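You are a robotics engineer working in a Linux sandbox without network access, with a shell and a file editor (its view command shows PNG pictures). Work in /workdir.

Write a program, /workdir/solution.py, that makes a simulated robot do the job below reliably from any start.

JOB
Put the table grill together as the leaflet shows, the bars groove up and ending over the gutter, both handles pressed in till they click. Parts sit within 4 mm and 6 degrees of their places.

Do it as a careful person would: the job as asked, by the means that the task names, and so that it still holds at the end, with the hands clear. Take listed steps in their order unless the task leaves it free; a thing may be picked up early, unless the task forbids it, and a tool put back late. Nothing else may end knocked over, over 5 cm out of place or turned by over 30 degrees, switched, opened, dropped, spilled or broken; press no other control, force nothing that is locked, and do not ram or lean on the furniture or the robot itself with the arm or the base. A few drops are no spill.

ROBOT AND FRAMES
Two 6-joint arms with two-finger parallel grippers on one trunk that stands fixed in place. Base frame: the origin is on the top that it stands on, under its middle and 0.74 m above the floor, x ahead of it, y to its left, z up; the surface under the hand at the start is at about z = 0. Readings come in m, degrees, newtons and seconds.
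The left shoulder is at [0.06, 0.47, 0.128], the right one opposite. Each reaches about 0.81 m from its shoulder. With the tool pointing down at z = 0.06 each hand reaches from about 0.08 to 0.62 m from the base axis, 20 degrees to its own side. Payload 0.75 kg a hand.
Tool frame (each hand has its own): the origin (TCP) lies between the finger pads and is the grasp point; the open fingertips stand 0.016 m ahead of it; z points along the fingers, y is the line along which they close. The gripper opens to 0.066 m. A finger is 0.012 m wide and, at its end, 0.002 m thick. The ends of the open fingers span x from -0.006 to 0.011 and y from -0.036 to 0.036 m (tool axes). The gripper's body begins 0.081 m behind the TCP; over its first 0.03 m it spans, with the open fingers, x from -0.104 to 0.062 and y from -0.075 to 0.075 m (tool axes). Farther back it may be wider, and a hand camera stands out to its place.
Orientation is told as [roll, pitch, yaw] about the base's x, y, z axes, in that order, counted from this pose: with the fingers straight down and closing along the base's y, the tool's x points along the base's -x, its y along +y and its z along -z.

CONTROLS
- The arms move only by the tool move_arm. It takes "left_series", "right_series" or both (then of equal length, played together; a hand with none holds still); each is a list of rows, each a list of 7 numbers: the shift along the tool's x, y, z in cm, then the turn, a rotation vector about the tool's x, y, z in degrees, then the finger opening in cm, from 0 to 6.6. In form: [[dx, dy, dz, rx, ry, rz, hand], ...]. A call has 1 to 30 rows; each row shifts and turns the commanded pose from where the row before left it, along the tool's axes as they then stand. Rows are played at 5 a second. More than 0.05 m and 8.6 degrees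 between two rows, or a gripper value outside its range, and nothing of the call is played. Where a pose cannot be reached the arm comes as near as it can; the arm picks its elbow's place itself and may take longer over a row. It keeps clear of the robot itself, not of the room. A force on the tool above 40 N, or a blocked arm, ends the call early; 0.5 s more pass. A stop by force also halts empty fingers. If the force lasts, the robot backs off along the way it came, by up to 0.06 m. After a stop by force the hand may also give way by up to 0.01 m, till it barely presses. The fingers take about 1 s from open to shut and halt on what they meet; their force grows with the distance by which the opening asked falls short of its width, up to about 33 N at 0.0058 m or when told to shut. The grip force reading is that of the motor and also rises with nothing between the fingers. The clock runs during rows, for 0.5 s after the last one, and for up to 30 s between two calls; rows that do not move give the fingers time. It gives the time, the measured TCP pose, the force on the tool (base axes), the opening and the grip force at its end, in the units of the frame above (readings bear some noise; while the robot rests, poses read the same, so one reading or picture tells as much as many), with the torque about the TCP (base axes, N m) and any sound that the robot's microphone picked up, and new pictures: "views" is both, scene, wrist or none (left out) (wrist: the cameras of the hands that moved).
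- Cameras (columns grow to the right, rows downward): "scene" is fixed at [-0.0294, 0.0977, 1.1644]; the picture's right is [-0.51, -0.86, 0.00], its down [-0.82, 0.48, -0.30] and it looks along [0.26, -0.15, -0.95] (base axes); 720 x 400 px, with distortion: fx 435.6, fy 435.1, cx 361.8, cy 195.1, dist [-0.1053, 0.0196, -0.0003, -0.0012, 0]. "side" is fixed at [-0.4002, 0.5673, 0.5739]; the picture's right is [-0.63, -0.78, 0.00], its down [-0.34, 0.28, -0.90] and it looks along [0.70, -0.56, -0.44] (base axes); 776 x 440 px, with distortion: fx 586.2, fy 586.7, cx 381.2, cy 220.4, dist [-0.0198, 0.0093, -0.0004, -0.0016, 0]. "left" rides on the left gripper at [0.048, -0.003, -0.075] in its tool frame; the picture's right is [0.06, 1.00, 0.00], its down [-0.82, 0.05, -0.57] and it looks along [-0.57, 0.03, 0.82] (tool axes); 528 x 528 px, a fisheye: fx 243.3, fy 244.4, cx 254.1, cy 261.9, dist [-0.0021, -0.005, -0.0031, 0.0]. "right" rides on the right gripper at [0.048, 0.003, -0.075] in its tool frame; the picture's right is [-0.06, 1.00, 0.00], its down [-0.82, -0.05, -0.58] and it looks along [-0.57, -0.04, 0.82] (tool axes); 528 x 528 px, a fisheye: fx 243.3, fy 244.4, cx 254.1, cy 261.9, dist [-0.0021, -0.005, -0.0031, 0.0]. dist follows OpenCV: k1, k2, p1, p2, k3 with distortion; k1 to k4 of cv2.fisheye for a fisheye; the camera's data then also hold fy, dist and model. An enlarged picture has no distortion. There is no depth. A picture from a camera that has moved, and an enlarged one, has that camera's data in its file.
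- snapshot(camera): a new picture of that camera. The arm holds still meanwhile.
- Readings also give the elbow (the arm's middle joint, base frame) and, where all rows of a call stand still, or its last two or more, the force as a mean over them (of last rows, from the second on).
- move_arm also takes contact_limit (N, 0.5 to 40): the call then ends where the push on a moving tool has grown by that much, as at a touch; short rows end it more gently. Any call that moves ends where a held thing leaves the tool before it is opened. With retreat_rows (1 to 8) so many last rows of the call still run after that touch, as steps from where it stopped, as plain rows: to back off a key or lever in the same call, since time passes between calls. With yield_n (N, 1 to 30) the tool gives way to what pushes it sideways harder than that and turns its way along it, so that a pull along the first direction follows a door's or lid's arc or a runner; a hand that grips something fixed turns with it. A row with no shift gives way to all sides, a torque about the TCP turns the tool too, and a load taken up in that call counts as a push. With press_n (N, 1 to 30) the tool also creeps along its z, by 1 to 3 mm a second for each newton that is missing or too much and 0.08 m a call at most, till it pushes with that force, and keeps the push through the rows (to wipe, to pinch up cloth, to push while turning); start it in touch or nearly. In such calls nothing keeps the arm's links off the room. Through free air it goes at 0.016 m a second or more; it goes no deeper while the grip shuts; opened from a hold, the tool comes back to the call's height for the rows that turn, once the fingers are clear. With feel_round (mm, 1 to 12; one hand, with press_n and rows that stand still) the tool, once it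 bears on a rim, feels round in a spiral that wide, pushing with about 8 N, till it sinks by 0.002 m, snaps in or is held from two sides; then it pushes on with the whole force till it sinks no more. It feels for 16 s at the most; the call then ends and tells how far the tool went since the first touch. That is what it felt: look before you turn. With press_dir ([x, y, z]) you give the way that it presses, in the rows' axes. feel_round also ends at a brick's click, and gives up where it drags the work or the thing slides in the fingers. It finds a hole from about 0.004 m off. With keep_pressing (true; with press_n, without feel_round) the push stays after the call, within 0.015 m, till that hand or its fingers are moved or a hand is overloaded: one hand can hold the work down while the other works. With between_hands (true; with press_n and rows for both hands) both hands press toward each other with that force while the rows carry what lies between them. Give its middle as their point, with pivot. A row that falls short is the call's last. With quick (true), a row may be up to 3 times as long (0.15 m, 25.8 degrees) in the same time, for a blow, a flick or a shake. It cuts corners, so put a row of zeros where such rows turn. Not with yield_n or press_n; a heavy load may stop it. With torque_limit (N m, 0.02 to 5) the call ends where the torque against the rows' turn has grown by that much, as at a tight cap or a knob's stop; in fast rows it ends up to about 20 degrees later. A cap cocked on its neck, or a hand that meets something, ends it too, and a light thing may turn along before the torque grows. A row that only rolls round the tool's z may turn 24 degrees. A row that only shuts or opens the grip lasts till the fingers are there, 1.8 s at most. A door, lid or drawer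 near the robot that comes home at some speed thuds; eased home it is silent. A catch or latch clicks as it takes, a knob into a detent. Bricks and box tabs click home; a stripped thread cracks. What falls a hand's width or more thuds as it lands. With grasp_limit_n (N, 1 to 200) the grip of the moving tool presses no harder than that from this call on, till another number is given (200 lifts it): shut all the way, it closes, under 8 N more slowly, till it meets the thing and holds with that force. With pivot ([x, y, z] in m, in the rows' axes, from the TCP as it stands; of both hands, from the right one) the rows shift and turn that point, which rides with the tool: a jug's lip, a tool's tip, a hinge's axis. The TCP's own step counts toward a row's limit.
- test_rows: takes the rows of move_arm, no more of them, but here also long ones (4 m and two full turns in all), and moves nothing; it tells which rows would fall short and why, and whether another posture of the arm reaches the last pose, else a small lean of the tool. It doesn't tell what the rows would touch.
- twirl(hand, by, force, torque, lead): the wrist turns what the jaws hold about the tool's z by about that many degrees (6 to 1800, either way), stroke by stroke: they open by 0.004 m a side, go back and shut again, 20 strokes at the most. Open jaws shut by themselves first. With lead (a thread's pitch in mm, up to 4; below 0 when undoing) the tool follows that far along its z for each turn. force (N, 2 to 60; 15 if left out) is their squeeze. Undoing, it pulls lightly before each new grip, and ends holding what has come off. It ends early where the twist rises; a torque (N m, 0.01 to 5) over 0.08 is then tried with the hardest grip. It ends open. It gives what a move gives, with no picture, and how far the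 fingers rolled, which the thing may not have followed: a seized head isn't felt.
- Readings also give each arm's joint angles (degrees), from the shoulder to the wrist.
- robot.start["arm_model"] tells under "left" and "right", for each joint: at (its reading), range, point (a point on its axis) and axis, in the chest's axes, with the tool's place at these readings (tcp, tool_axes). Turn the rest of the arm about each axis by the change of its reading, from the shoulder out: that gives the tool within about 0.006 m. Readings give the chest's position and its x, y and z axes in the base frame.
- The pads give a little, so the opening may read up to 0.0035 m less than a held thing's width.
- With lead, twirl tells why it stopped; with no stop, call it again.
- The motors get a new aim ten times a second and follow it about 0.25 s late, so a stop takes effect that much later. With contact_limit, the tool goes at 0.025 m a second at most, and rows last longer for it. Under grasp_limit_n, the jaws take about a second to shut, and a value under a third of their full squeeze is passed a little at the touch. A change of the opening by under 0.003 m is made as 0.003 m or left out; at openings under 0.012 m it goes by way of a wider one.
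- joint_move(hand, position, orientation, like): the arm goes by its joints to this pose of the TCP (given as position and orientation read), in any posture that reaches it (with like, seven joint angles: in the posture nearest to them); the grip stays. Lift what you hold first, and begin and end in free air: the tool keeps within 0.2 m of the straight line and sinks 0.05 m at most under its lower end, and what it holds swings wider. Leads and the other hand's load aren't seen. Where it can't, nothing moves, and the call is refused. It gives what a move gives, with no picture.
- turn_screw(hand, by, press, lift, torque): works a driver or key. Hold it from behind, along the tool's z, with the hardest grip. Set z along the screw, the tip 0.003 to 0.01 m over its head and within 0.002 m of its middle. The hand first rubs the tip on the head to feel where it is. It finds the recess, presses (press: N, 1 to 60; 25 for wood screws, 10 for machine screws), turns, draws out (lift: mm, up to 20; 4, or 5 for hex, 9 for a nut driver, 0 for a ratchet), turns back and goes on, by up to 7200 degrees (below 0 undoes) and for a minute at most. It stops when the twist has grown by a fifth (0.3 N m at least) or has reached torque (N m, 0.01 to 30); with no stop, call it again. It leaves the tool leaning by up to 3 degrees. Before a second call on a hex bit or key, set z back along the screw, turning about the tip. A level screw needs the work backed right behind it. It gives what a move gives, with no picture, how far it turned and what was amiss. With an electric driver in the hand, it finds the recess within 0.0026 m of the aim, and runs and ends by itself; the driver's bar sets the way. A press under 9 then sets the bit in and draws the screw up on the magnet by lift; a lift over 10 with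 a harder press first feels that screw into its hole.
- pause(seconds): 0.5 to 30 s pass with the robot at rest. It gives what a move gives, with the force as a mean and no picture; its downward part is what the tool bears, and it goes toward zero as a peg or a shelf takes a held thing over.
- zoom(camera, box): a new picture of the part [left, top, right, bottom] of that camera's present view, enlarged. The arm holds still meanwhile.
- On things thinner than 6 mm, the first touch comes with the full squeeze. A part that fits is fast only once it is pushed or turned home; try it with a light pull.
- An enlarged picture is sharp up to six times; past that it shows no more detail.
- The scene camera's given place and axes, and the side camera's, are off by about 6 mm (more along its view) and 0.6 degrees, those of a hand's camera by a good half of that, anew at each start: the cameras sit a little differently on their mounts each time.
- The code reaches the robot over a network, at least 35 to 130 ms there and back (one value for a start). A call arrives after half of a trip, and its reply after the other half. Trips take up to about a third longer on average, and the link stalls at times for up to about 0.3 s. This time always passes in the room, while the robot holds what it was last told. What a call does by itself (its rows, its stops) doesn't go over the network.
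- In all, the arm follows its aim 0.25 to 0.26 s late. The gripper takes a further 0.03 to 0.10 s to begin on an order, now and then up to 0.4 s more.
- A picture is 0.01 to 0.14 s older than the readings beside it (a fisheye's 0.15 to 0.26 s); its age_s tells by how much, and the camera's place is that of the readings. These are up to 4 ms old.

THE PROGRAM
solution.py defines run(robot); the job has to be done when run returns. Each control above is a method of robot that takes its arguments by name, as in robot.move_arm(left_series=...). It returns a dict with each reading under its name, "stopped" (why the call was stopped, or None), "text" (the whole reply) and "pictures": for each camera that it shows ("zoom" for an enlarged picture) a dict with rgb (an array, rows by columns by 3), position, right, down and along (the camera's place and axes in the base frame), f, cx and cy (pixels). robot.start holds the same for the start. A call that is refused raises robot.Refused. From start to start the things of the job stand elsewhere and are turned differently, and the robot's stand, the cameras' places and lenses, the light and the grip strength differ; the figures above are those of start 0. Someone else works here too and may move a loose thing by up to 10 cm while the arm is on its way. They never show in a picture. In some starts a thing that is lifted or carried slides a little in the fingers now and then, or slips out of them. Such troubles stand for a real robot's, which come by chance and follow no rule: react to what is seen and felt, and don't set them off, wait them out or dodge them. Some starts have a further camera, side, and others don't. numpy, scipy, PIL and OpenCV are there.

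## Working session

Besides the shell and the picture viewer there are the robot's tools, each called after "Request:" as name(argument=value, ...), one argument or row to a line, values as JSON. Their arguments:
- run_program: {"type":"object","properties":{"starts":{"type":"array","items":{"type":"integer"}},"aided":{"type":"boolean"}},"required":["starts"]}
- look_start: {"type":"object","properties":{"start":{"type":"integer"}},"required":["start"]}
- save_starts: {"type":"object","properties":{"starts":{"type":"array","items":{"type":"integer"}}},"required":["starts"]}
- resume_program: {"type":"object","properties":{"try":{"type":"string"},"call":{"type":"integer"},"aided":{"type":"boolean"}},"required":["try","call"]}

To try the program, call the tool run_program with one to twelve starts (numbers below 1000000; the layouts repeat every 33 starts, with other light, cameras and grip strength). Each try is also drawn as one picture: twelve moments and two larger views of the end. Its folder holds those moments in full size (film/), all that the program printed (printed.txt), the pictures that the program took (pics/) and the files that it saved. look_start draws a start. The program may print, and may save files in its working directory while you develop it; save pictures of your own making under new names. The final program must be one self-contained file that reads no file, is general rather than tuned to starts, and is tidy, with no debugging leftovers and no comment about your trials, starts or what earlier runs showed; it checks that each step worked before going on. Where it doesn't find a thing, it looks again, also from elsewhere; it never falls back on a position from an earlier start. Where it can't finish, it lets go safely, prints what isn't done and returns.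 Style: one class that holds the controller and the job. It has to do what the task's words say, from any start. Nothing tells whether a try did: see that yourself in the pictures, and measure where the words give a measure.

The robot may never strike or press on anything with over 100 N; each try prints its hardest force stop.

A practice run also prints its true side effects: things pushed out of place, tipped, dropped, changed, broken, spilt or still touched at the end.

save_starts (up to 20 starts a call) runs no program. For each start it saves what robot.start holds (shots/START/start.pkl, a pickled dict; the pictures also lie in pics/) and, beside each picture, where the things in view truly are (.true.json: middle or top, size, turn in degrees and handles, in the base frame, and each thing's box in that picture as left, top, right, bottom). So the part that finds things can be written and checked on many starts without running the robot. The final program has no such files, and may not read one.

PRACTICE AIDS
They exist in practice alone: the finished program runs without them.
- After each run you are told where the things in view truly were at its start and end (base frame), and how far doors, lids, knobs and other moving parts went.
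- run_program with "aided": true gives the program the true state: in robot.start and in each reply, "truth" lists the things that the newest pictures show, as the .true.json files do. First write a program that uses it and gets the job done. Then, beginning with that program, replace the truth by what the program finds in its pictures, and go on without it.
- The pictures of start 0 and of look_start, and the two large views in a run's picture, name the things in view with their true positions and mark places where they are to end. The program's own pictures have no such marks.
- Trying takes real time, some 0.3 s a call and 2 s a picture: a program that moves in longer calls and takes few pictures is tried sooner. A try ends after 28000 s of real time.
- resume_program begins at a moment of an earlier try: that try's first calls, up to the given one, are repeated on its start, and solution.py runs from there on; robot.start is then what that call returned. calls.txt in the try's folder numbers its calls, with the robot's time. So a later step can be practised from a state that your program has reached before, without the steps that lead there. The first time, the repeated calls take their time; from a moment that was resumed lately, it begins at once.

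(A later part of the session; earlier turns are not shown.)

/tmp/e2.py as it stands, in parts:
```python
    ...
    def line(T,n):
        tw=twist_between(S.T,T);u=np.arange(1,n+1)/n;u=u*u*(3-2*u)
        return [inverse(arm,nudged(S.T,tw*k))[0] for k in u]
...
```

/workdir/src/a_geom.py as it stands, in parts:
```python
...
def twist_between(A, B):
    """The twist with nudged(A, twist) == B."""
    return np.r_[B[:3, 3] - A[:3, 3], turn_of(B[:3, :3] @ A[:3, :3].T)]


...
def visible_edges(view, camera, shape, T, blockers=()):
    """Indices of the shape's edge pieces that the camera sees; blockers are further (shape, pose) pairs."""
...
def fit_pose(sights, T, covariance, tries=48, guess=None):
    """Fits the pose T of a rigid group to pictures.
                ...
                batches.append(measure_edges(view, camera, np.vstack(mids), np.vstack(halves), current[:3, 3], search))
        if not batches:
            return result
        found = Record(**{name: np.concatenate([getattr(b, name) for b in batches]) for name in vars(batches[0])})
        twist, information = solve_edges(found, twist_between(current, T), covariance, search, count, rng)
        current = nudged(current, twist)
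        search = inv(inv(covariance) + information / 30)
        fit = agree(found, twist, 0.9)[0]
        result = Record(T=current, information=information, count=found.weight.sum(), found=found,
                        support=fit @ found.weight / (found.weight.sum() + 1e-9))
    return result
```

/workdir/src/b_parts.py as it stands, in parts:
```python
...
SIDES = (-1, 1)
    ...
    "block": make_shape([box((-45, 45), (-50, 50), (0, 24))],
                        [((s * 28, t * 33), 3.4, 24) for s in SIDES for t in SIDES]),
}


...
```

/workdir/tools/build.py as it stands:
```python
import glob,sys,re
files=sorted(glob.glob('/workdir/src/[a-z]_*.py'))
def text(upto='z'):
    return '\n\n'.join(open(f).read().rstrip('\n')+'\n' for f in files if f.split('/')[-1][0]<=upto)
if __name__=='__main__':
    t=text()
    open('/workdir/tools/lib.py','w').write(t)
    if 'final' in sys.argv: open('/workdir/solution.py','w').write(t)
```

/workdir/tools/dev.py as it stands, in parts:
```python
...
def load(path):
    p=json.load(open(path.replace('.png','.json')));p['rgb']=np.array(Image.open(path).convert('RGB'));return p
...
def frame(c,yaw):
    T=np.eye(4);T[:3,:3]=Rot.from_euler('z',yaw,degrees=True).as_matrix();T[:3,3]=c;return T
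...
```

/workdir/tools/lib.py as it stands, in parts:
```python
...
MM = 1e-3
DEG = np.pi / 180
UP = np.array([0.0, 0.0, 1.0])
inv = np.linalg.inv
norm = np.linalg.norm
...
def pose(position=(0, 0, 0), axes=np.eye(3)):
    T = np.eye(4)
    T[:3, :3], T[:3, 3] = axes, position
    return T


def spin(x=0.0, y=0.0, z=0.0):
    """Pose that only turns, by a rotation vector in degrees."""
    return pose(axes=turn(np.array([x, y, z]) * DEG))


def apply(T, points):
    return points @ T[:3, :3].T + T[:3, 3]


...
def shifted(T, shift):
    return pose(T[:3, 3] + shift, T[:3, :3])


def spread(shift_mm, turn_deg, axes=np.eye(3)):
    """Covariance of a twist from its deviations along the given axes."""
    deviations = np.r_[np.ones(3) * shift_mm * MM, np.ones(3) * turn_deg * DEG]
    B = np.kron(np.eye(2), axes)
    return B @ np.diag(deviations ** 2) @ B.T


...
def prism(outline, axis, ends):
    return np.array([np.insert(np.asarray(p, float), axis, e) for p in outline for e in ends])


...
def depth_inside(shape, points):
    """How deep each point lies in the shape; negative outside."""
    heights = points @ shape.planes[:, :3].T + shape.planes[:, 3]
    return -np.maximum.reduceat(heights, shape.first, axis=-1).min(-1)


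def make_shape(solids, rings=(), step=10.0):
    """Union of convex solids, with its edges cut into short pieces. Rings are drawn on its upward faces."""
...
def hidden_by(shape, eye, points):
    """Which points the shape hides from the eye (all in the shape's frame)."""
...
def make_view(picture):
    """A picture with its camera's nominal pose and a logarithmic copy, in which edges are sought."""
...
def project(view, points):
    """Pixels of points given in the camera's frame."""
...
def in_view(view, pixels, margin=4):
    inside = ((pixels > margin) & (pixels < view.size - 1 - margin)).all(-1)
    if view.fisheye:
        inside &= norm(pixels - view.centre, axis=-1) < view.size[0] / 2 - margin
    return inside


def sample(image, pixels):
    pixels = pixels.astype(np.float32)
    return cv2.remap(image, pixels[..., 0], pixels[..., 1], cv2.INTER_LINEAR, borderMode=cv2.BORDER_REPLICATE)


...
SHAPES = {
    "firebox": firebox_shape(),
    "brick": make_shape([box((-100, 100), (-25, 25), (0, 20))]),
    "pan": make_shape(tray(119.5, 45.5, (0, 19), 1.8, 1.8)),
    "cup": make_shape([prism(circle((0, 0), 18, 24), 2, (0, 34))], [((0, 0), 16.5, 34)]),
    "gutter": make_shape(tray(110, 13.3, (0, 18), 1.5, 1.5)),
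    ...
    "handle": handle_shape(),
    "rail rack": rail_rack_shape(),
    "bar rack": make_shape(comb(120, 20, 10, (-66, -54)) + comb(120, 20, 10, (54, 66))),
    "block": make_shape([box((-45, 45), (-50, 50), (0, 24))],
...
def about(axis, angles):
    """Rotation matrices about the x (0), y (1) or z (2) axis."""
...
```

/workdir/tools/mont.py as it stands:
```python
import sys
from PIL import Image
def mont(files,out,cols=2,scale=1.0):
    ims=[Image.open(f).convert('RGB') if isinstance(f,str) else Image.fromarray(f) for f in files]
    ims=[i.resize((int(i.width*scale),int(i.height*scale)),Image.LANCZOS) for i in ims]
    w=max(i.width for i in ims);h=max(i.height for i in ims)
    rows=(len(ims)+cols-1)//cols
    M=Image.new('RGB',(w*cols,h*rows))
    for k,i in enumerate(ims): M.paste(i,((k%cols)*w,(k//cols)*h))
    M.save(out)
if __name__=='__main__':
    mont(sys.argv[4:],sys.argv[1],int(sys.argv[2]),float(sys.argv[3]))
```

View /tmp/leaf1.png

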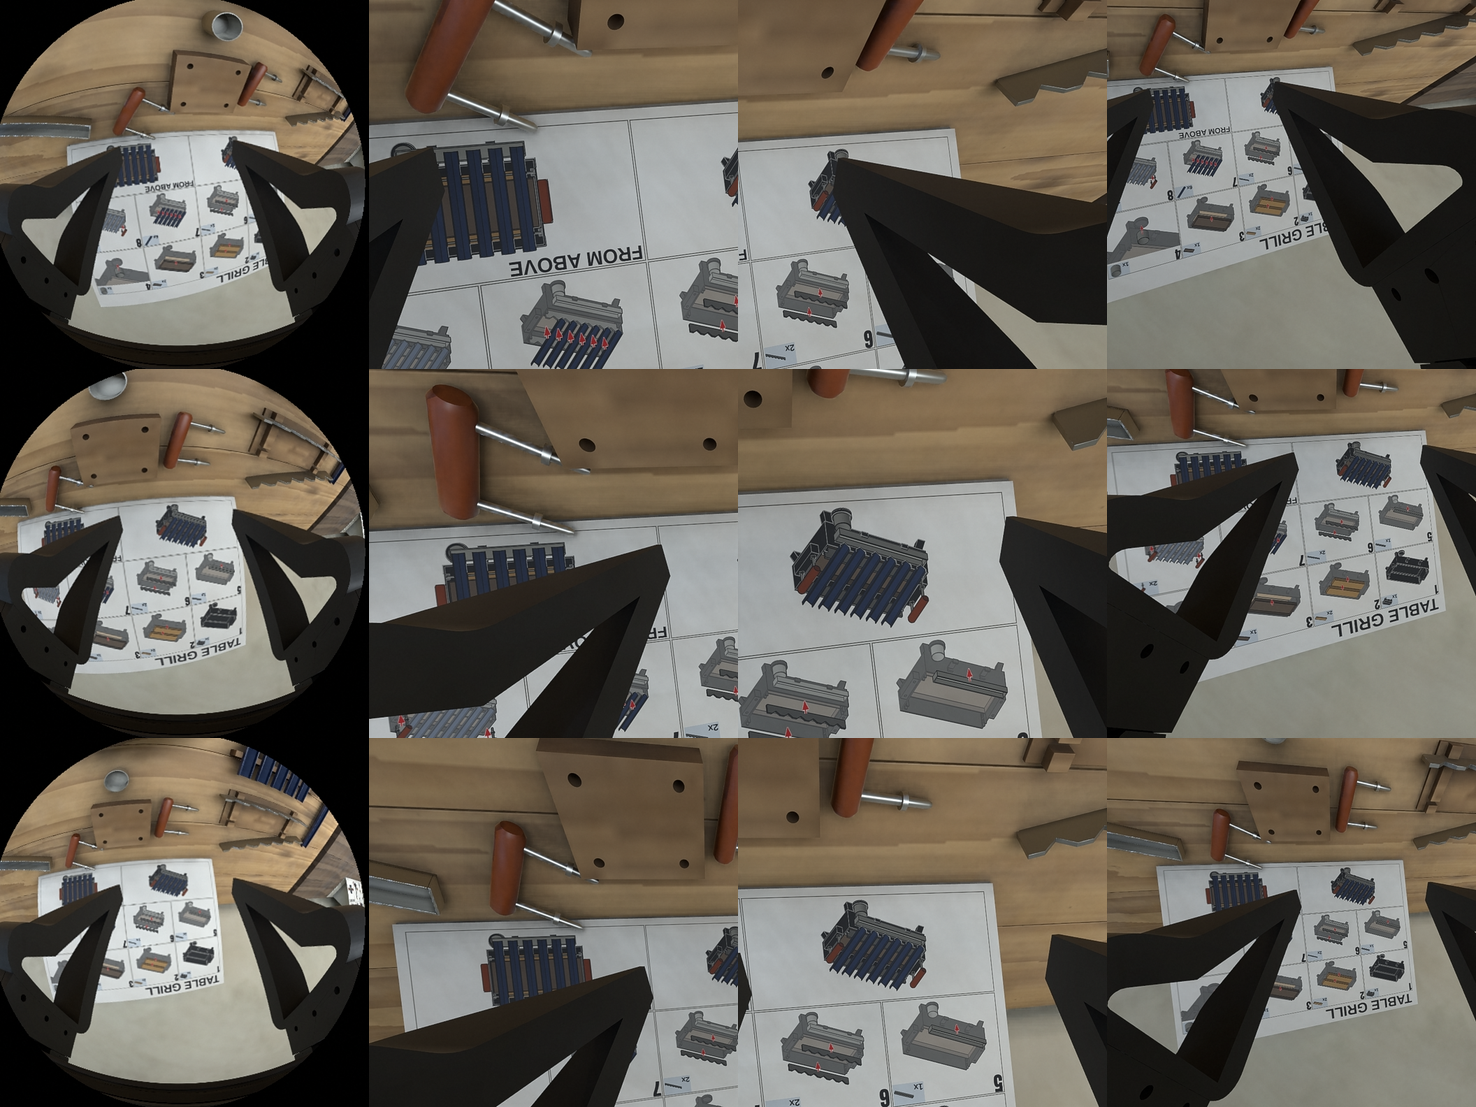

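```bash
cd /workdir; cat > /tmp/k8.py <<'E'
import sys,pickle;sys.path.insert(0,'/workdir/tools')
from lib import *
from mont import mont
s,log,pics=pickle.load(open('runs/010_start0/log.pkl','rb'))
def crop(i,b,k):
    im=pics[i]['rgb'][b[1]:b[3],b[0]:b[2]];im=cv2.resize((255*(im/255.)**.5).astype(np.uint8),None,fx=k,fy=k,interpolation=cv2.INTER_CUBIC)
    for x in range(0,b[2]-b[0],20): cv2.putText(im,str(x+b[0]),(x*k,10),0,.35,(255,0,0));cv2.line(im,(x*k,0),(x*k,16),(255,0,0))
    for y in range(0,b[3]-b[1],20): cv2.putText(im,str(y+b[1]),(0,y*k+4),0,.35,(255,0,0));cv2.line(im,(25,y*k),(35,y*k),(255,0,0))
    return im
mont([crop(1,(20,185,280,390),3),crop(9,(140,265,340,395),4)],'/tmp/leaf2.png',2,1)
E
python3 /tmp/k8.py
```

```text
(no output)
```

View /tmp/leaf2.png

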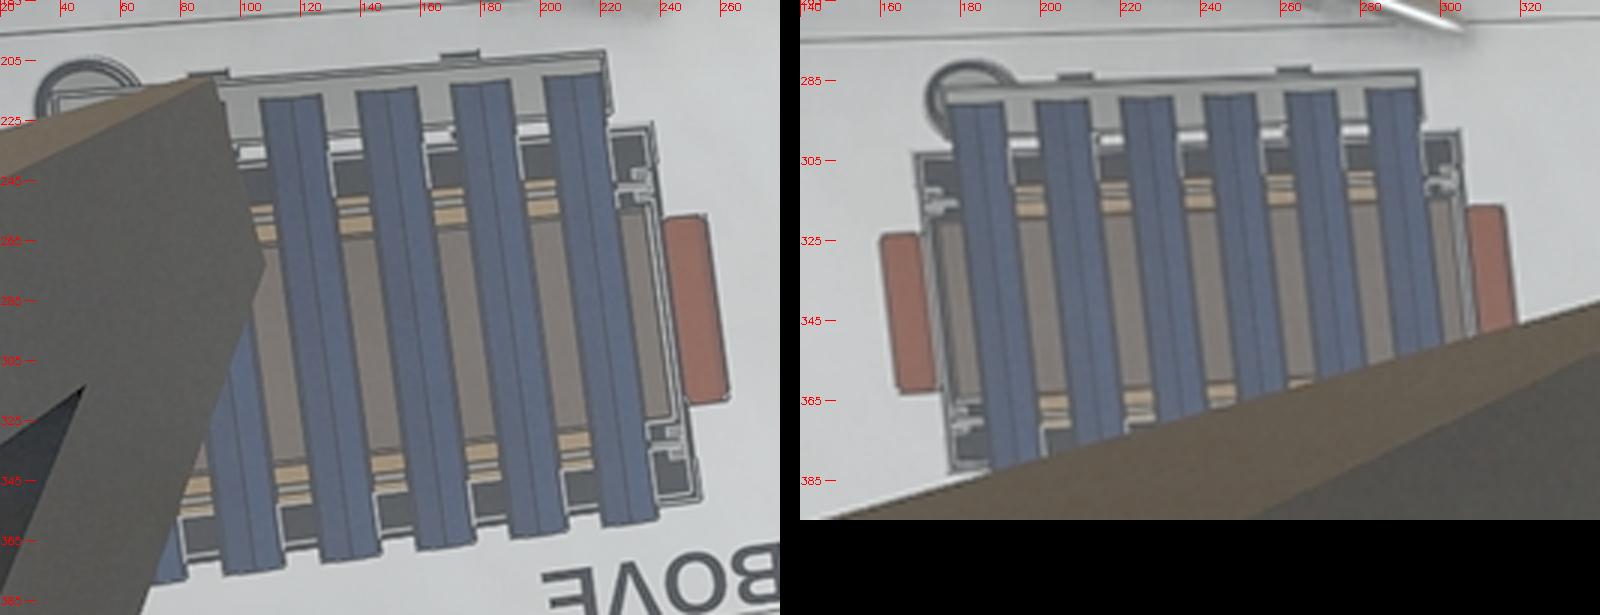

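```bash
cd /workdir; cat > /tmp/k9.py <<'E'
import sys,pickle;sys.path.insert(0,'/workdir/tools')
from lib import *
from mont import mont
s,log,pics=pickle.load(open('runs/010_start0/log.pkl','rb'))
# leaflet plane from two views: homography via known wall corners + bar edges
def rect(i,src,dst):
    H=cv2.findHomography(np.float32(dst),np.float32(src))[0]
    X,Y=np.meshgrid(np.arange(150,-150,-.4),np.arange(-130,100,.4));u=cv2.perspectiveTransform(np.float32(np.stack([X,Y],-1)),H)
    im=(255*(sample(pics[i]['rgb'],u)/255.)**.5).astype(np.uint8).copy()
    for y in(-110,-100,-90,-80,-55,-40,40,55,80,90):
        r=int((y+130)/.4);im[r,::4]=(255,0,0);cv2.putText(im,str(y),(0,r),0,.35,(255,0,0))
    for x in(-125,-110,-95,-57,-19,19,57,95,110,125):
        c=int((150-x)/.4);im[::4,c]=(0,160,0);cv2.putText(im,str(x),(c,12),0,.35,(0,120,0))
    return im
a=lambda x,y:(20+(x+.5)/3-.5,185+(y+.5)/3-.5)
b=lambda x,y:(140+(x-800+.5)/4-.5,265+(y+.5)/4-.5)
A=rect(1,[a(653,123),a(703,500),a(251,553.5),a(296,148.5),a(436,138.5),a(440,531)],[(-125,-80),(-125,80),(57,80),(19,-80),(-38,-80),(-19,80)][:0] or [(-125,-80),(-125,80),(57,80),(19,-80),(-38,-80),(-19,80)])
A=rect(1,[a(653,123),a(703,500),a(251,554),a(296,148.5)],[(-125,-80),(-125,80),(57,80),(19,-80)])
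B=rect(9,[b(914,153),b(1460,130),b(948,473),b(1476,313)],[(125,-80),(-125,-80),(125,80),(-125,13.5)])
mont([A,B],'/tmp/leaf3.png',2,1)
E
python3 /tmp/k9.py
```

```text
(no output)
```

View /tmp/leaf3.png

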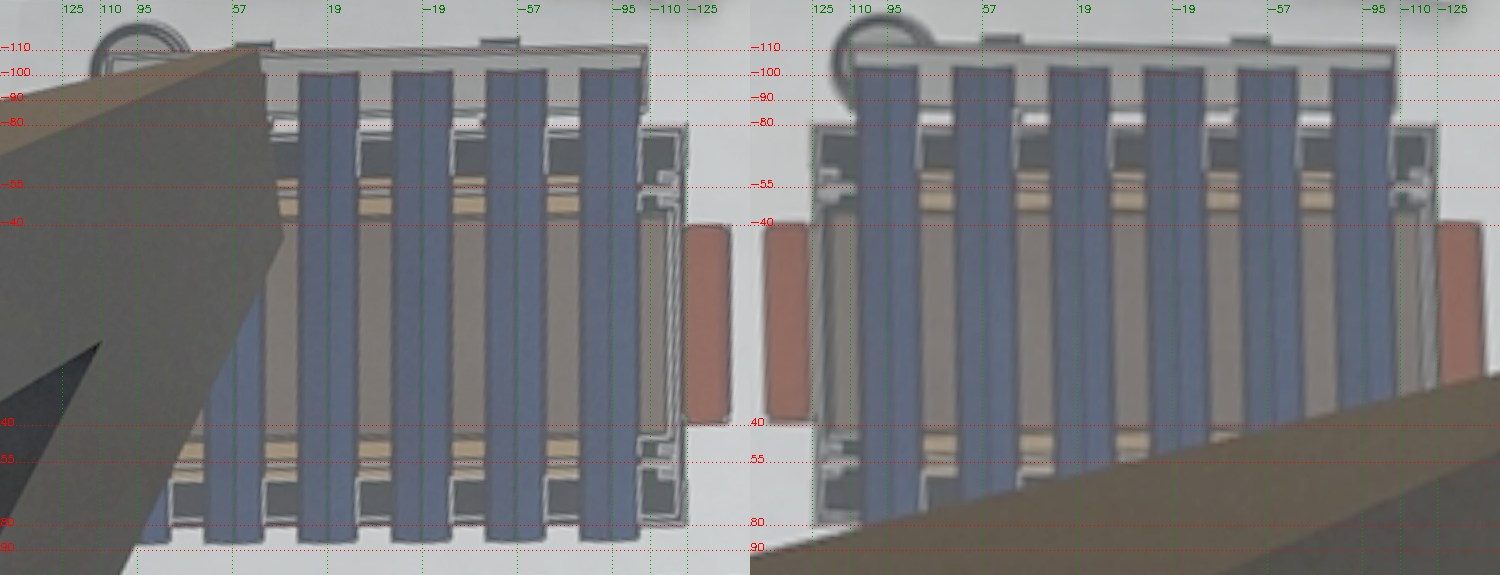

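```bash
cd /workdir
cat > /tmp/l1.py <<'E'
import sys,pickle,glob;sys.path.insert(0,'/workdir/tools')
from lib import *
from scipy.optimize import least_squares
np.set_printoptions(precision=3,suppress=True,linewidth=200)
for f in sorted(glob.glob('runs/00[56]_start*/log.pkl')):
    d=pickle.load(open(f,'rb'));v=make_view(d['base'])
    L=cv2.GaussianBlur(v.rgb,(0,0),.7).astype(float);b=L.min(2)
    X,Y=np.meshgrid(np.arange(.1,.6,.01),np.arange(-.5,.5,.01));wood=np.median(sample(v.rgb,project(v,apply(inv(v.T),np.stack([X,Y,0*X],-1)))).reshape(-1,3),0)
    m=(L[...,2]>1.45*wood[2]).astype(np.uint8);m=cv2.morphologyEx(m,cv2.MORPH_CLOSE,np.ones((3,3)))
    u=project(v,apply(inv(v.T),np.array([.7,0,.06])))
    cs=[c for c in cv2.findContours(m,cv2.RETR_EXTERNAL,cv2.CHAIN_APPROX_NONE)[0] if cv2.pointPolygonTest(c,tuple(map(float,u)),False)>0]
    if not cs: print(f,'none',wood);continue
    hull=cv2.convexHull(cs[0]);P=cv2.approxPolyDP(hull,4,True)[:,0].astype(float)
    k=np.array(v.dist);K=np.array([[v.f[0],0,v.centre[0]],[0,v.f[1],v.centre[1]],[0,0,1]])
    r=np.c_[cv2.undistortPoints(P[:,None],K,k)[:,0],np.ones(len(P))]@v.T[:3,:3].T;G=v.T[:3,3]-r*(v.T[2,3]/r[:,2:])
    o=np.argsort(G[:,0]);A,B=G[o[0]],G[o[1]];out=''
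    if len(P)==4:
        e=(B-A)/norm(B-A);res=[]
        for j in o[2:]:
            Q=A if norm(G[j]-A)<norm(G[j]-B) else B
            t=((Q-v.T[:3,3])@e)/(r[j]@e);res.append(v.T[:3,3]+t*r[j]-Q)
        out=np.array(res).ravel()
    print(f.split('/')[1],wood,len(P),A[:2],B[:2],norm(A-B).round(3),out)
E
python3 /tmp/l1.py
```

```text
005_start0 [126. 102.  76.] 6 [ 0.614 -0.155] [ 0.635 -0.265] 0.113 
005_start2 [123.  94.  62.] 5 [ 0.625 -0.114] [0.626 0.304] 0.418 
006_start1 [118.  93.  70.] 5 [0.628 0.211] [ 0.639 -0.204] 0.415 
006_start12 [143. 112.  81.] 4 [ 0.631 -0.153] [0.637 0.269] 0.421 [ 0.108 -0.001  0.253  0.157 -0.002  0.259]
006_start13 [120.  97.  74.] 5 [ 0.578 -0.203] [0.581 0.215] 0.417 
006_start19 [141. 114.  81.] 5 [0.616 0.321] [ 0.62  -0.101] 0.422 
006_start3 [127. 108.  85.] 6 [0.618 0.268] [ 0.62  -0.139] 0.408 
006_start4 [172. 134.  94.] 8 [0.652 0.219] [ 0.652 -0.179] 0.397 
006_start5 [149. 124.  92.] 4 [0.626 0.097] [ 0.626 -0.321] 0.417 [0.142 0.    0.265 0.147 0.    0.26 ]
```

```bash
cd /workdir
python3 - <<'E'
s=open('/workdir/src/b_parts.py').read()
s=s.replace('''                        [((s * 28, t * 33), 3.4, 24) for s in SIDES for t in SIDES]),
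''','''                        [((s * 28, t * 33), 3.4, 24) for s in SIDES for t in SIDES]),
    "leaflet": make_shape([prism([(0, 0), (3, 0), (152, 257), (149, 257)], 1, (-210, 210))], step=20),
''')
open('/workdir/src/b_parts.py','w').write(s)
E
cat > /tmp/c1.py <<'E'
import sys,pickle,glob;sys.path.insert(0,'/workdir/tools')
from lib import *
np.set_printoptions(precision=2,suppress=True,linewidth=200)
cam=pickle.load(open('data/cam.pkl','rb'));print(type(cam),list(cam.keys())[:20])
d=pickle.load(open('runs/006_start12/log.pkl','rb'))
for f in sorted(glob.glob('runs/00[56]_start*/log.pkl')):
    d=pickle.load(open(f,'rb'))
    print(f,[(t['centre'],t['yaw'],t['tilt']) for t in d['truth'] if 'handle' in t['name']],[t['tilt'] for t in d['truth'] if 'bar' in t['name'] or 'rail' in t['name']],len(d['tiles']),d['tiles'][0]['f'])
for k in range(20):
    import json
    t=json.load(open(f'shots/{k}/pics/000_scene.true.json'));t=t if isinstance(t,list) else t['things']
    print(k,[(t['centre'][2],t['tilt']) for t in t if 'handle' in t['name']],[(t['centre'][2],t['tilt']) for t in t if ('bar' in t['name'] or 'rail' in t['name']) and t['tilt']>0])
E
python3 tools/build.py; python3 /tmp/c1.py
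```

```text
<class 'dict'> [('005_start0', 'scene'), ('005_start0', 'side'), ('005_start2', 'scene'), ('005_start2', 'side'), ('006_start1', 'scene'), ('006_start1', 'side'), ('006_start12', 'scene'), ('006_start12', 'side'), ('006_start13', 'scene'), ('006_start19', 'scene'), ('006_start19', 'side'), ('006_start3', 'scene'), ('006_start3', 'side'), ('006_start4', 'scene'), ('006_start4', 'side'), ('006_start5', 'scene'), ('006_start5', 'side')]
runs/005_start0/log.pkl [([0.522, 0.06, 0.007], 81.0, 85), ([0.584, -0.125, 0.011], -119.0, 94)] [0, 0, 0, 0, 0, 0, 0, 0] 10 1363.1
runs/005_start2/log.pkl [([0.525, 0.231, 0.007], 91.0, 85), ([0.555, 0.021, 0.007], 177.0, 85)] [90, 0, 0, 0, 0, 0, 0, 0] 9 1440.1
runs/006_start1/log.pkl [([0.525, 0.043, 0.04], -90.0, 0), ([0.536, 0.103, 0.007], -154.0, 85)] [0, 0, 0, 0, 0, 0, 0, 0] 11 1795.6
runs/006_start12/log.pkl [([0.525, 0.093, 0.04], -90.0, 0), ([0.6, 0.072, 0.016], 180.0, 66)] [0, 0, 0, 0, 0, 0, 0, 0] 9 1386.0
runs/006_start13/log.pkl [([0.435, 0.055, 0.02], -29.0, 59), ([0.527, -0.102, 0.007], 178.0, 85)] [0, 0, 0, 0, 0, 0, 0, 41] 11 1313.4
runs/006_start19/log.pkl [([0.596, -0.178, 0.007], -126.0, 85), ([0.6, 0.153, 0.016], 180.0, 66)] [0, 0, 0, 0, 0, 0, 0, 0] 10 1394.1
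runs/006_start3/log.pkl [([0.384, 0.135, 0.007], -170.0, 85), ([0.568, 0.202, 0.007], 167.0, 85)] [0, 0, 0, 0, 0, 0, 0, 0] 10 1349.8
runs/006_start4/log.pkl [([0.525, 0.043, 0.04], -90.0, 0), ([0.548, 0.131, 0.007], 19.0, 85)] [0, 0, 41, 0, 0, 0, 0, 0] 9 1872.7
runs/006_start5/log.pkl [([0.552, -0.004, 0.007], -175.0, 85), ([0.567, -0.202, 0.007], -91.0, 85)] [0, 0, 0, 0, 0, 0, 0, 0] 10 1760.9
0 [(0.007, 85), (0.011, 94)] []
1 [(0.04, 0), (0.007, 85)] []
2 [(0.007, 85), (0.007, 85)] [(0.002, 90)]
3 [(0.007, 85), (0.007, 85)] []
4 [(0.04, 0), (0.007, 85)] [(0.007, 41)]
5 [(0.007, 85), (0.007, 85)] []
6 [(0.007, 85), (0.007, 85)] []
7 [(0.007, 85), (0.007, 85)] []
8 [(0.007, 85), (0.007, 85)] [(0.007, 41)]
9 [(0.008, 87), (0.007, 85)] []
10 [(0.007, 85), (0.007, 85)] []
11 [(0.007, 85), (0.007, 85)] []
12 [(0.04, 0), (0.016, 66)] []
13 [(0.02, 59), (0.007, 85)] [(0.007, 41)]
14 [(0.007, 85), (0.04, 0)] []
15 [(0.007, 85), (0.036, 0)] []
16 [(0.007, 85), (0.007, 85)] []
17 [(0.007, 85), (0.025, 70)] []
18 [(0.007, 85), (0.007, 85)] []
19 [(0.007, 85), (0.016, 66)] []
```

```bash
cd /workdir; cat > src/d_find.py <<'E'
# ---------------------------------------------------------------- finding things

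STOCK = {"firebox": 1, "leaflet": 1, "pan": 1, "bar": 6, "handle": 2, "gutter": 1, "brick": 2, "cup": 1, "block": 1,
         "rail": 2, "bar rack": 1, "rail rack": 1}
# The ways a thing can lie: its turn about x and y from upright, and the angle after which its look repeats.
RESTS = {"firebox": [(0, 0, 360)], "leaflet": [(0, 0, 360)], "pan": [(0, 0, 180)],
         "bar": [(0, 0, 180), (41, 0, 360), (90, 0, 360), (180, 0, 180)],
         "handle": [(85, 0, 360), (0, 0, 180), (62, 0, 360), (110, 0, 360), (75, 15, 360), (75, -15, 360)],
         "gutter": [(0, 0, 180), (90, 0, 360)], "brick": [(0, 0, 180), (90, 0, 180)],
         "cup": [(0, 0, 1), (90, 0, 360)], "block": [(0, 0, 180)], "rail": [(0, 0, 180), (90, 0, 360)],
         "bar rack": [(0, 0, 180)], "rail rack": [(0, 0, 180)]}
# Colour beside the table's (logarithms of brightness, red over green, blue over green), and its spread.
WOOD = ((0, 0, 0), (0.3, 0.04, 0.07))
COLOURS = {"firebox": ((-0.6, -0.2, 0.3), (0.35, 0.06, 0.1)), "leaflet": ((0.4, -0.2, 0.3), (0.3, 0.06, 0.1)),
           "pan": ((-0.3, -0.1, 0.2), (0.3, 0.06, 0.1)), "bar": ((-0.6, -0.45, 0.65), (0.35, 0.15, 0.2)),
           "handle": ((-0.2, 0.3, 0.05), (0.35, 0.15, 0.15)), "gutter": ((0, -0.18, 0.25), (0.35, 0.08, 0.12)),
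           "brick": ((0.15, 0, 0), (0.12, 0.04, 0.07)), "cup": ((0, -0.18, 0.25), (0.35, 0.08, 0.12)),
           "block": WOOD, "rail": ((-0.2, -0.1, 0.1), (0.4, 0.1, 0.2)), "bar rack": WOOD, "rail rack": WOOD}
CELL = 2.5 * MM
DIRECTIONS = 12


def tones(log):
    return np.stack([log.mean(-1), log[..., 0] - log[..., 1], log[..., 2] - log[..., 1]], -1)


def likeness(kind, colour):
    mean, deviation = COLOURS[kind]
    return 1 / (1 + (((colour - np.float32(mean)) / np.float32(deviation)) ** 2).sum(-1) / 4) ** 2


def rest_pose(kind, about_x, about_y):
    T = spin(y=about_y) @ spin(x=about_x)
    return shifted(T, -UP * apply(T, SHAPES[kind].corners)[:, 2].min())


def top_points(shape, T, count=24):
    """Points of the shape's surface, evenly spread as seen from above, in its own frame."""
    corners = apply(T, shape.corners)
    low, high = corners.min(0), corners.max(0)
    feet = np.random.default_rng(0).uniform(low, high, (25 * count, 3))
    columns = feet[:, None] * [1, 1, 0] + np.arange(high[2], low[2] - MM, -0.7 * MM)[:, None] * UP
    columns = apply(inv(T), columns)
    points = []
    for column in columns:
        inside = depth_inside(shape, column) > 0
        if inside.any() and len(points) < count:
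            points.append(column[inside.argmax()])
    return np.array(points)


def balanced(directions):
    """Weights that lend the few edges of a rare direction more say."""
    alike = (np.abs(directions @ directions.T) > 0.95).sum(1)
    return alike ** -0.5 / (alike ** -0.5).sum()


def top_view(views, low, high, height):
    """Pictures taken from one place, laid on a level plane with two pixels to a cell; and where they show it."""
    x, y = (np.arange(a, b, CELL / 2) for a, b in zip(low, high))
    grid = np.stack([*np.meshgrid(x, y, indexing="ij"), np.full((len(x), len(y)), height)], -1)
    image, best = np.zeros(grid.shape, np.float32), np.zeros(grid.shape[:2])
    for view in views:
        pixels = project(view, apply(inv(view.T), grid))
        shown = in_view(view, pixels, 1)
        layer = sample(view.log, pixels)
        if (shown & (best > 0)).any():
            layer += np.median((image - layer)[shown & (best > 0)], axis=0)
        quality = shown * view.f[0] * np.clip(np.minimum(pixels, view.size - pixels).min(-1) / 10, 0, 1)
        image[quality > best] = layer[quality > best]
        best = np.maximum(best, quality)
    return image, best > 0


def edge_maps(image, shown):
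    """For each direction of an edge's normal: how clearly such an edge runs through or near each cell."""
    image = cv2.GaussianBlur(image, (0, 0), 0.7)
    slopes = np.gradient(image, axis=(0, 1))
    shown = cv2.erode(shown.astype(np.uint8), np.ones((7, 7)))
    i, j = np.mgrid[-5:6, -5:6]
    maps = []
    for angle in np.arange(DIRECTIONS) * np.pi / DIRECTIONS:
        c, s = np.cos(angle), np.sin(angle)
        kernel = np.exp(-(c * i + s * j) ** 2 / 0.5 - (c * j - s * i) ** 2 / 10)
        across, along = (norm(cv2.filter2D(slopes[0] * float(a) + slopes[1] * float(b), -1, kernel / kernel.sum()), axis=2)
                         for a, b in ((c, s), (-s, c)))
        strength = np.maximum(across - 1.5 * along, 0) ** 2
        strength = cv2.dilate(strength / (strength + 0.025 ** 2), np.ones((3, 3))) * shown
        maps.append((strength - 0.5 * cv2.blur(strength, (25, 25)))[::2, ::2])
    return maps


def guesses(kind, maps, colour, low, height, eye):
    """Likely poses of a thing, the best first, from sliding its outline over the top view's maps."""
    shape, pad = SHAPES[kind], 130
    hue = likeness(kind, colour)[::2, ::2]
    stack = np.pad(np.clip(np.array([*maps, hue]) * 150 + 75, 0, 255).astype(np.uint8),
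                   ((0, 0), (pad, 2 * pad), (pad, 2 * pad)), constant_values=75)
    size = int(np.clip(0.17 * (eye[2] - height) / CELL, 24, 90))
    windows = np.lib.stride_tricks.sliding_window_view(stack, (size, size), (1, 2))
    promising = cv2.dilate(cv2.blur(hue, (4, 4)), np.ones((31, 31))) > 0.4
    found = []
    for number, (about_x, about_y, period) in enumerate(RESTS[kind]):
        rest = rest_pose(kind, about_x, about_y)
        mid, half = apply(rest, shape.mid), shape.half @ rest[:3, :3].T
        usable = np.flatnonzero(~hidden_by(shape, apply(inv(rest), 50 * UP), shape.mid) & (mid[:, 2] < 0.11)
                                & (np.abs(half[:, 2]) < 0.8 * norm(half, axis=1)))
        weight = balanced(half[usable] / norm(half[usable], axis=1)[:, None])
        chosen = usable[np.searchsorted(np.cumsum(weight), (np.arange(110) + 0.5) / 110)]
        faces = apply(rest, top_points(shape, rest, 16))
        faces = faces[faces[:, 2] < 0.11]
        yaws = np.arange(0, period, np.clip(0.25 / norm(mid[:, :2], axis=1).max(), 2, 12)) * DEG
        turns = np.swapaxes(about(2, yaws), 1, 2)
        points = np.vstack([mid[chosen], faces]) @ turns
        halves, one, other = (v[chosen] @ rest[:3, :3].T @ turns for v in (shape.half, shape.one, shape.other))
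        for i, j in itertools.product(*(range(0, n, size) for n in hue.shape)):
            if not promising[i:i + size, j:j + size].any():
                continue
            sight = eye - [*(low + CELL * (np.array([i, j]) + size / 2)), height]
            flat = lambda p: sight[:2] + (p - sight)[..., :2] * sight[2] / (sight - p)[..., 2:]
            cells = np.clip(np.rint(flat(points) / CELL).astype(int), -pad, pad) + [i + pad, j + pad]
            run = flat(points[:, :110] + halves) - flat(points[:, :110])
            bins = np.rint(np.arctan2(run[..., 0], -run[..., 1]) * DIRECTIONS / np.pi).astype(int) % DIRECTIONS
            facing = one @ sight > 0, other @ sight > 0
            seen = np.where(shape.smooth[chosen], np.abs(one @ sight) < 0.25 * norm(sight), facing[0] | facing[1])
            scores = np.zeros((len(yaws), size, size), np.float32)
            for k, (cell, use) in enumerate(zip(cells, seen)):
                edges = windows[bins[k, use], cell[:110][use, 0], cell[:110][use, 1]].sum(0, dtype=np.uint16)
                hues = windows[-1, cell[110:, 0], cell[110:, 1]].sum(0, dtype=np.uint16)
                scores[k] = edges * np.float32(1 / max(use.sum(), 1)) + hues * np.float32(0.5 / len(faces))
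            top = scores.max(0)
            for a, b in np.argwhere((top == cv2.dilate(top, np.ones((5, 5)))) & (top > 180)):
                T = pose([*(low + CELL * np.array([i + a, j + b])), height], about(2, yaws[scores[:, a, b].argmax()]))
                found.append(Record(kind=kind, T=T @ rest, rest=number, score=(top[a, b] - 112.5) / 150))
    return sorted(found, key=lambda guess: -guess.score)
E
python3 tools/build.py
cat > tools/truth.py <<'E'
from lib import *
KIND={'grill firebox':'firebox','fire brick':'brick','ember pan':'pan','grease cup':'cup','grease gutter':'gutter','notched rail':'rail','grooved grill bar':'bar','wooden grill handle':'handle'}
def centre(kind,T): s=SHAPES[kind];return apply(T,(s.low+s.high)/2)
E
cat > /tmp/d1.py <<'E'
import sys,pickle,glob,time;sys.path.insert(0,'/workdir/tools')
from truth import *
from mont import mont
np.set_printoptions(precision=2,suppress=True,linewidth=200)
cam=pickle.load(open('data/cam.pkl','rb'));CO={}
for f in sorted(glob.glob('runs/00[56]_start*/log.pkl')):
    d=pickle.load(open(f,'rb'));views=[make_view(p) for p in [d['base']]+d['tiles']]
    C=cam[(f.split('/')[1],'scene')]
    for v in views: v.T=C
    low,high=np.array([.05,-.68]),np.array([.78,.72]);t0=time.time()
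    im,shown=top_view(views,low,high,0);col=tones(im);col-=np.median(col[shown],axis=0)
    for t in d['truth']:
        k=KIND[t['name']]
        if t['tilt']>1 and k!='handle': continue
        if k=='handle' and t['tilt']>1: continue
        s=SHAPES[k];T=pose([*t['centre'][:2],t['centre'][2]])@spin(z=t['yaw']+(90 if k in('bar','handle') else 0))@pose(-(s.low+s.high)/2)
        P=apply(T,top_points(s,T));e=C[:3,3];Q=e[:2]+(P-e)[:,:2]*e[2]/(e[2]-P[:,2:]);ij=np.rint((Q-low)/(CELL/2)).astype(int)
        CO.setdefault(k,[]).append(col[ij[:,0],ij[:,1]])
    CO.setdefault('table',[]).append(col[shown][::2000])
for k,v in CO.items():
    a=np.vstack(v);print(k,np.median(a,0),(np.percentile(a,84,axis=0)-np.percentile(a,16,axis=0))/2,'per-start med sd',np.std([np.median(x,0) for x in v],0))
E
OMP_NUM_THREADS=1 python3 /tmp/d1.py
```

```text
firebox [-0.44 -0.17  0.25] [0.16 0.01 0.01] per-start med sd [0.08 0.   0.01]
brick [ 0.3   0.   -0.05] [0.05 0.01 0.01] per-start med sd [0.06 0.   0.01]
pan [-0.27 -0.06  0.14] [0.14 0.01 0.02] per-start med sd [0.1  0.   0.01]
cup [-0.01 -0.17  0.2 ] [0.18 0.01 0.02] per-start med sd [0.05 0.   0.01]
gutter [-0.07 -0.16  0.2 ] [0.19 0.06 0.06] per-start med sd [0.11 0.01 0.01]
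rail [-0.27 -0.08  0.11] [0.17 0.06 0.07] per-start med sd [0.06 0.02 0.03]
bar [-0.62 -0.37  0.59] [0.15 0.07 0.06] per-start med sd [0.09 0.04 0.04]
table [0. 0. 0.] [0.37 0.09 0.12] per-start med sd [0.01 0.   0.  ]
handle [-0.42  0.34 -0.08] [0.12 0.05 0.09] per-start med sd [0.02 0.   0.01]
```

```bash
cd /workdir; python3 - <<'E'
s=open('/workdir/src/d_find.py').read()
a=s.index('WOOD = ');b=s.index('CELL =')
s=s[:a]+'''WOOD = ((-0.1, 0.01, -0.02), (0.25, 0.04, 0.06))
STEEL = ((-0.05, -0.16, 0.2), (0.35, 0.05, 0.06))
COLOURS = {"firebox": ((-0.45, -0.17, 0.25), (0.3, 0.05, 0.06)), "leaflet": ((0.45, -0.17, 0.25), (0.3, 0.05, 0.08)),
           "pan": ((-0.27, -0.06, 0.14), (0.25, 0.03, 0.04)), "bar": ((-0.6, -0.37, 0.59), (0.35, 0.11, 0.15)),
           "handle": ((-0.4, 0.34, -0.08), (0.3, 0.1, 0.12)), "brick": ((0.3, 0, -0.05), (0.12, 0.03, 0.04)),
           "rail": ((-0.25, -0.09, 0.12), (0.35, 0.07, 0.09)), "gutter": STEEL, "cup": STEEL,
           "block": WOOD, "bar rack": WOOD, "rail rack": WOOD}
FIXTURES = ("leaflet", "block", "bar rack", "rail rack")
'''+s[b:]
s+='''

def firmness(fit):
    """The share of the pieces that lie on edges, taken in the direction of shift where it is least."""
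    if not fit.count:
        return 0.0
    push = fit.found.jacobian[:, :2]
    push = push / (norm(fit.found.jacobian[:, :3], axis=1)[:, None] + 1e-9)
    every, held = ((push.T * weight) @ push for weight in (fit.found.weight, fit.found.weight * fit.agreement))
    return np.linalg.eigvals(np.linalg.solve(every + 0.5 * np.eye(2), held)).real.min()


def resting_spread(kind, T):
    """How far a guessed pose may be off."""
    if kind == "handle":
        return spread((3, 3, 3), (12, 6, 6), T[:3, :3])
    return spread((2.5, 2.5, 1), (8, 1, 1.5) if kind == "bar" else (1.5, 1, 1.5), T[:3, :3])


def survey(views, wanted, known, low, high, height=0.0):
    """Seeks the wanted numbers of things on a level, between two corners, in pictures taken from one place."""
    low, eye = np.asarray(low), views[0].T[:3, 3]
    image, shown = top_view(views, low, high, height)
    if shown.sum() < 1000:
        return []
    colour = tones(image)
    warmth = colour[..., 1] - colour[..., 2]
    colour -= np.median(colour[shown & (np.abs(warmth - np.percentile(warmth[shown], 70)) < 0.1)], axis=0)
    maps, things = edge_maps(image, shown), list(known)
    sharp = views[1:] or views

    def on_level(points):
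        return eye + (points - eye) * (eye[2] - height) / (eye[2] - points[:, 2:])

    def taken(kind, T, points):
        behind = on_level(apply(T, points)) + 0.5 * MM * UP
        others = [t for t in things if (t.kind in FIXTURES) == (kind in FIXTURES) or t.kind == "firebox"]
        cover = [hidden_by(SHAPES[t.kind], apply(inv(t.T), eye), apply(inv(t.T), behind))
                 for t in others if height == 0 or t.kind == kind]
        return bool(cover) and np.any(cover, axis=0).mean() > 0.45

    for kind, count in wanted.items():
        shape, tried, fits = SHAPES[kind], [], []
        points = [top_points(shape, rest_pose(kind, *rest[:2])) for rest in RESTS[kind]]
        blockers = [(SHAPES[t.kind], t.T) for t in things if t.kind not in FIXTURES]
        for guess in guesses(kind, maps, colour, low, height, eye):
            spots = points[guess.rest]
            if len(tried) >= (2 + 2 * count) * len(points) or guess.score < 0.3:
                break
            if taken(kind, guess.T, spots) or any(
                    g.rest == guess.rest and norm(twist_between(g.T, guess.T) * [1, 1, 1, 0.02, 0.02, 0.02]) < 0.008
                    for g in tried):
                continue
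            tried.append(guess)
            outline = apply(guess.T, shape.mid[::3])
            sights = [(v, v.T, [(shape, np.eye(4))], blockers) for v in sharp
                      if in_view(v, project(v, apply(inv(v.T), outline))).any()]
            fit = fit_pose(sights, guess.T, resting_spread(kind, guess.T), tries=12)
            cells = (on_level(apply(fit.T, spots))[:, 1::-1] - low[::-1]) / (CELL / 2)
            hue = likeness(kind, sample(colour, cells[None])[0]).mean()
            score = 0.45 * fit.support + 0.3 * firmness(fit) + 0.25 * hue - 0.02 * (guess.rest > 0)
            fits.append(Record(kind=kind, T=fit.T, score=score, spots=spots, detail=(guess.rest,guess.score,fit.support,firmness(fit),hue)))
        for fit in sorted(fits, key=lambda f: -f.score):
            if count and fit.score > 0.36 and not taken(kind, fit.T, fit.spots):
                things.append(fit)
                count -= 1
    return things[len(known):]
'''
open('/workdir/src/d_find.py','w').write(s)
s=open('/workdir/src/a_geom.py').read()
s=s.replace("count=found.weight.sum(), found=found,\n                        support","count=found.weight.sum(), found=found, agreement=fit,\n                        support")
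open('/workdir/src/a_geom.py','w').write(s)
E
python3 tools/build.py
cat > tools/t_survey.py <<'E'
import sys,pickle,glob,time;sys.path.insert(0,'/workdir/tools')
from truth import *
from mont import mont
from models0 import draw
np.set_printoptions(precision=2,suppress=True,linewidth=200)
def one(f,extra=0):
    d=pickle.load(open(f,'rb'));views=[make_view(p) for p in [d['base']]+d['tiles']]
    low,high=np.array([.05,-.68]),np.array([.78,.72]);t0=time.time()
    th=survey(views,{k:n+extra for k,n in STOCK.items()},[],low,high)
    out=['%s %.1fs'%(f,time.time()-t0)]
    tr=[(KIND[t['name']],np.array(t['centre']),t['tilt']) for t in d['truth']]
    off=np.median([min((c-centre(t.kind,t.T) for k,c,_ in tr if k==t.kind),key=norm) for t in th if t.kind not in FIXTURES],0);used=set()
    for t in th:
        s=''
        if t.kind not in FIXTURES:
            j=min((j for j in range(len(tr)) if tr[j][0]==t.kind),key=lambda j:norm(tr[j][1]-centre(t.kind,t.T)-off));e=norm((tr[j][1]-centre(t.kind,t.T)-off)[:2])*1000
            tilt=np.arccos(t.T[2,2])/DEG
            s='err %.0f tilt %.0f/%d'%(e,tilt,tr[j][2])+(' BAD' if e>14 or j in used or abs(tilt-tr[j][2])>12 else '');used.add(j) if e<14 else 0
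        if 'BAD' in s or t.score<.55 or '-v' in sys.argv: out.append('  %s %s %.2f %s %s'%(t.kind,t.T[:3,3],t.score,np.array(t.detail),s))
    out+=['  MISSED %s %s'%(tr[j][:2]) for j in range(len(tr)) if j not in used]+['  no '+k for k in FIXTURES if k not in [t.kind for t in th]]
    im,_=top_view(views,low,high,0);im=np.ascontiguousarray((255*np.clip((np.exp(im)-16)/255,0,1)**.7).astype(np.uint8));e=views[0].T[:3,3]
    for t in th:
        sh=SHAPES[t.kind];i=visible_edges(views[0],views[0].T,sh,t.T)
        a,b=[((e+(P-e)*e[2]/(e[2]-P[:,2:]))[:,1::-1]-low[::-1])/(CELL/2) for P in(apply(t.T,sh.mid[i]+k*sh.half[i]) for k in(-.5,.5))]
        for p,q in zip(a,b): cv2.line(im,tuple(np.rint(p*16).astype(int)),tuple(np.rint(q*16).astype(int)),(0,255,0),1,cv2.LINE_AA,4)
    cv2.imwrite('/tmp/sv_%s.png'%f.split('/')[-2],im[::-1,::-1,::-1])
    return '\n'.join(out)
if __name__=='__main__':
    from multiprocessing import Pool
    cv2.setNumThreads(0)
    fs=[a for a in sys.argv[1:] if a[0]!='-'] or sorted(glob.glob('runs/00[56]_start*/log.pkl'))
    with Pool(2) as p:
        for o in p.imap(one,fs): print(o,flush=True)
E
OMP_NUM_THREADS=1 python3 tools/t_survey.py runs/005_start0/log.pkl runs/005_start2/log.pkl -v
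```

```text
runs/005_start0/log.pkl 12.0s
  firebox [ 0.23 -0.03 -0.  ] 0.78 [0.   0.98 0.82 0.76 0.74] err 1 tilt 0/0
  leaflet [ 0.7  -0.12  0.  ] 0.42 [0.   1.35 0.34 0.32 0.67] 
  pan [ 0.34 -0.52 -0.  ] 0.64 [0.   0.84 0.73 0.69 0.43] err 1 tilt 3/0
  bar [0.32 0.19 0.  ] 0.77 [0.   1.04 0.79 0.78 0.72] err 3 tilt 3/0
  bar [0.32 0.27 0.  ] 0.77 [0.   1.03 0.77 0.76 0.76] err 3 tilt 4/0
  bar [0.32 0.23 0.  ] 0.76 [0.   1.04 0.76 0.75 0.78] err 3 tilt 4/0
  bar [0.32 0.31 0.  ] 0.71 [0.   1.03 0.68 0.66 0.79] err 3 tilt 3/0
  bar [0.32 0.15 0.  ] 0.70 [0.   1.03 0.69 0.68 0.74] err 2 tilt 3/0
  bar [ 0.44  0.43 -0.  ] 0.68 [0.   1.   0.65 0.63 0.77] err 0 tilt 1/0
  handle [0.52 0.03 0.01] 0.60 [0.   0.78 0.71 0.61 0.4 ] err 0 tilt 93/85
  handle [ 0.58 -0.15  0.01] 0.58 [0.   0.8  0.68 0.59 0.39] err 1 tilt 103/94
  gutter [ 0.56 -0.31  0.  ] 0.63 [0.   0.81 0.75 0.55 0.5 ] err 1 tilt 4/0
  brick [ 0.17 -0.32 -0.  ] 0.76 [0.   1.16 0.77 0.66 0.85] err 1 tilt 0/0
  brick [ 0.29 -0.24 -0.  ] 0.74 [0.   1.06 0.81 0.68 0.68] err 1 tilt 1/0
  cup [ 0.44 -0.05 -0.  ] 0.66 [0.   0.99 0.65 0.59 0.76] err 1 tilt 0/0
  block [ 0.53 -0.04  0.  ] 0.66 [0.   1.12 0.64 0.57 0.8 ] 
  rail [ 0.55  0.28 -0.  ] 0.86 [0.   0.89 0.88 0.82 0.85] err 0 tilt 1/0
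  rail [ 0.5   0.62 -0.  ] 0.47 [1.   0.79 0.41 0.38 0.78] err 360 tilt 87/0 BAD
  bar rack [ 0.55 -0.1  -0.  ] 0.36 [0.   0.64 0.28 0.19 0.7 ] 
  rail rack [ 0.49  0.25 -0.  ] 0.69 [0.   0.86 0.75 0.69 0.58] 
  MISSED rail [0.46 0.25 0.02]
runs/005_start2/log.pkl 14.4s
  firebox [ 0.27  0.05 -0.01] 0.79 [0.   0.98 0.84 0.8  0.71] err 0 tilt 0/0
  pan [ 0.18 -0.3  -0.  ] 0.81 [0.   1.02 0.87 0.77 0.76] err 1 tilt 0/0
  bar [ 0.32  0.41 -0.  ] 0.79 [0.   1.09 0.77 0.76 0.86] err 1 tilt 1/0
  bar [0.32 0.31 0.01] 0.77 [2.   0.96 0.81 0.74 0.81] err 2 tilt 107/0 BAD
  bar [ 0.32  0.45 -0.  ] 0.76 [0.   1.08 0.74 0.73 0.84] err 1 tilt 0/0
  bar [ 0.57  0.35 -0.  ] 0.75 [0.   0.98 0.8  0.78 0.64] err 3 tilt 1/0
  bar [ 0.32  0.34 -0.  ] 0.75 [0.   1.09 0.73 0.72 0.83] err 1 tilt 0/0
  bar [ 0.26  0.57 -0.  ] 0.70 [0.   0.95 0.73 0.66 0.69] err 8 tilt 1/0
  handle [0.56 0.01 0.06] 0.58 [1.   0.93 0.59 0.56 0.68] err 6 tilt 2/85 BAD
  handle [0.53 0.2  0.01] 0.54 [0.   0.83 0.65 0.53 0.36] err 1 tilt 80/85
  gutter [ 0.48 -0.3  -0.  ] 0.77 [0.   0.87 0.92 0.73 0.57] err 2 tilt 0/0
  brick [ 0.38 -0.12 -0.  ] 0.71 [0.   0.98 0.78 0.75 0.56] err 1 tilt 2/0
  brick [ 0.31 -0.19 -0.  ] 0.63 [0.   1.04 0.64 0.63 0.64] err 2 tilt 2/0
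  cup [0.48 0.01 0.  ] 0.67 [0.   1.06 0.69 0.62 0.71] err 2 tilt 1/0
  block [ 0.53  0.1  -0.  ] 0.70 [0.   1.12 0.69 0.65 0.8 ] 
  rail [ 0.51  0.39 -0.  ] 0.81 [0.   0.82 0.85 0.84 0.7 ] err 2 tilt 1/0
  rail [ 0.17 -0.26  0.  ] 0.52 [0.   0.79 0.64 0.2  0.68] err 692 tilt 1/90 BAD
  rail rack [ 0.48  0.39 -0.  ] 0.81 [0.   1.   0.86 0.84 0.67] 
  MISSED rail [0.43 0.39 0.  ]
  no leaflet
  no bar rack
```

```bash
cd /workdir; python3 -c "
import cv2,numpy as np
a=cv2.imread('/tmp/sv_005_start0.png')[:480,60:800];b=cv2.imread('/tmp/sv_005_start2.png')[:480,:740]
cv2.imwrite('/tmp/sv_a1.png',np.hstack([a,b]))"
```

```text
(no output)
```

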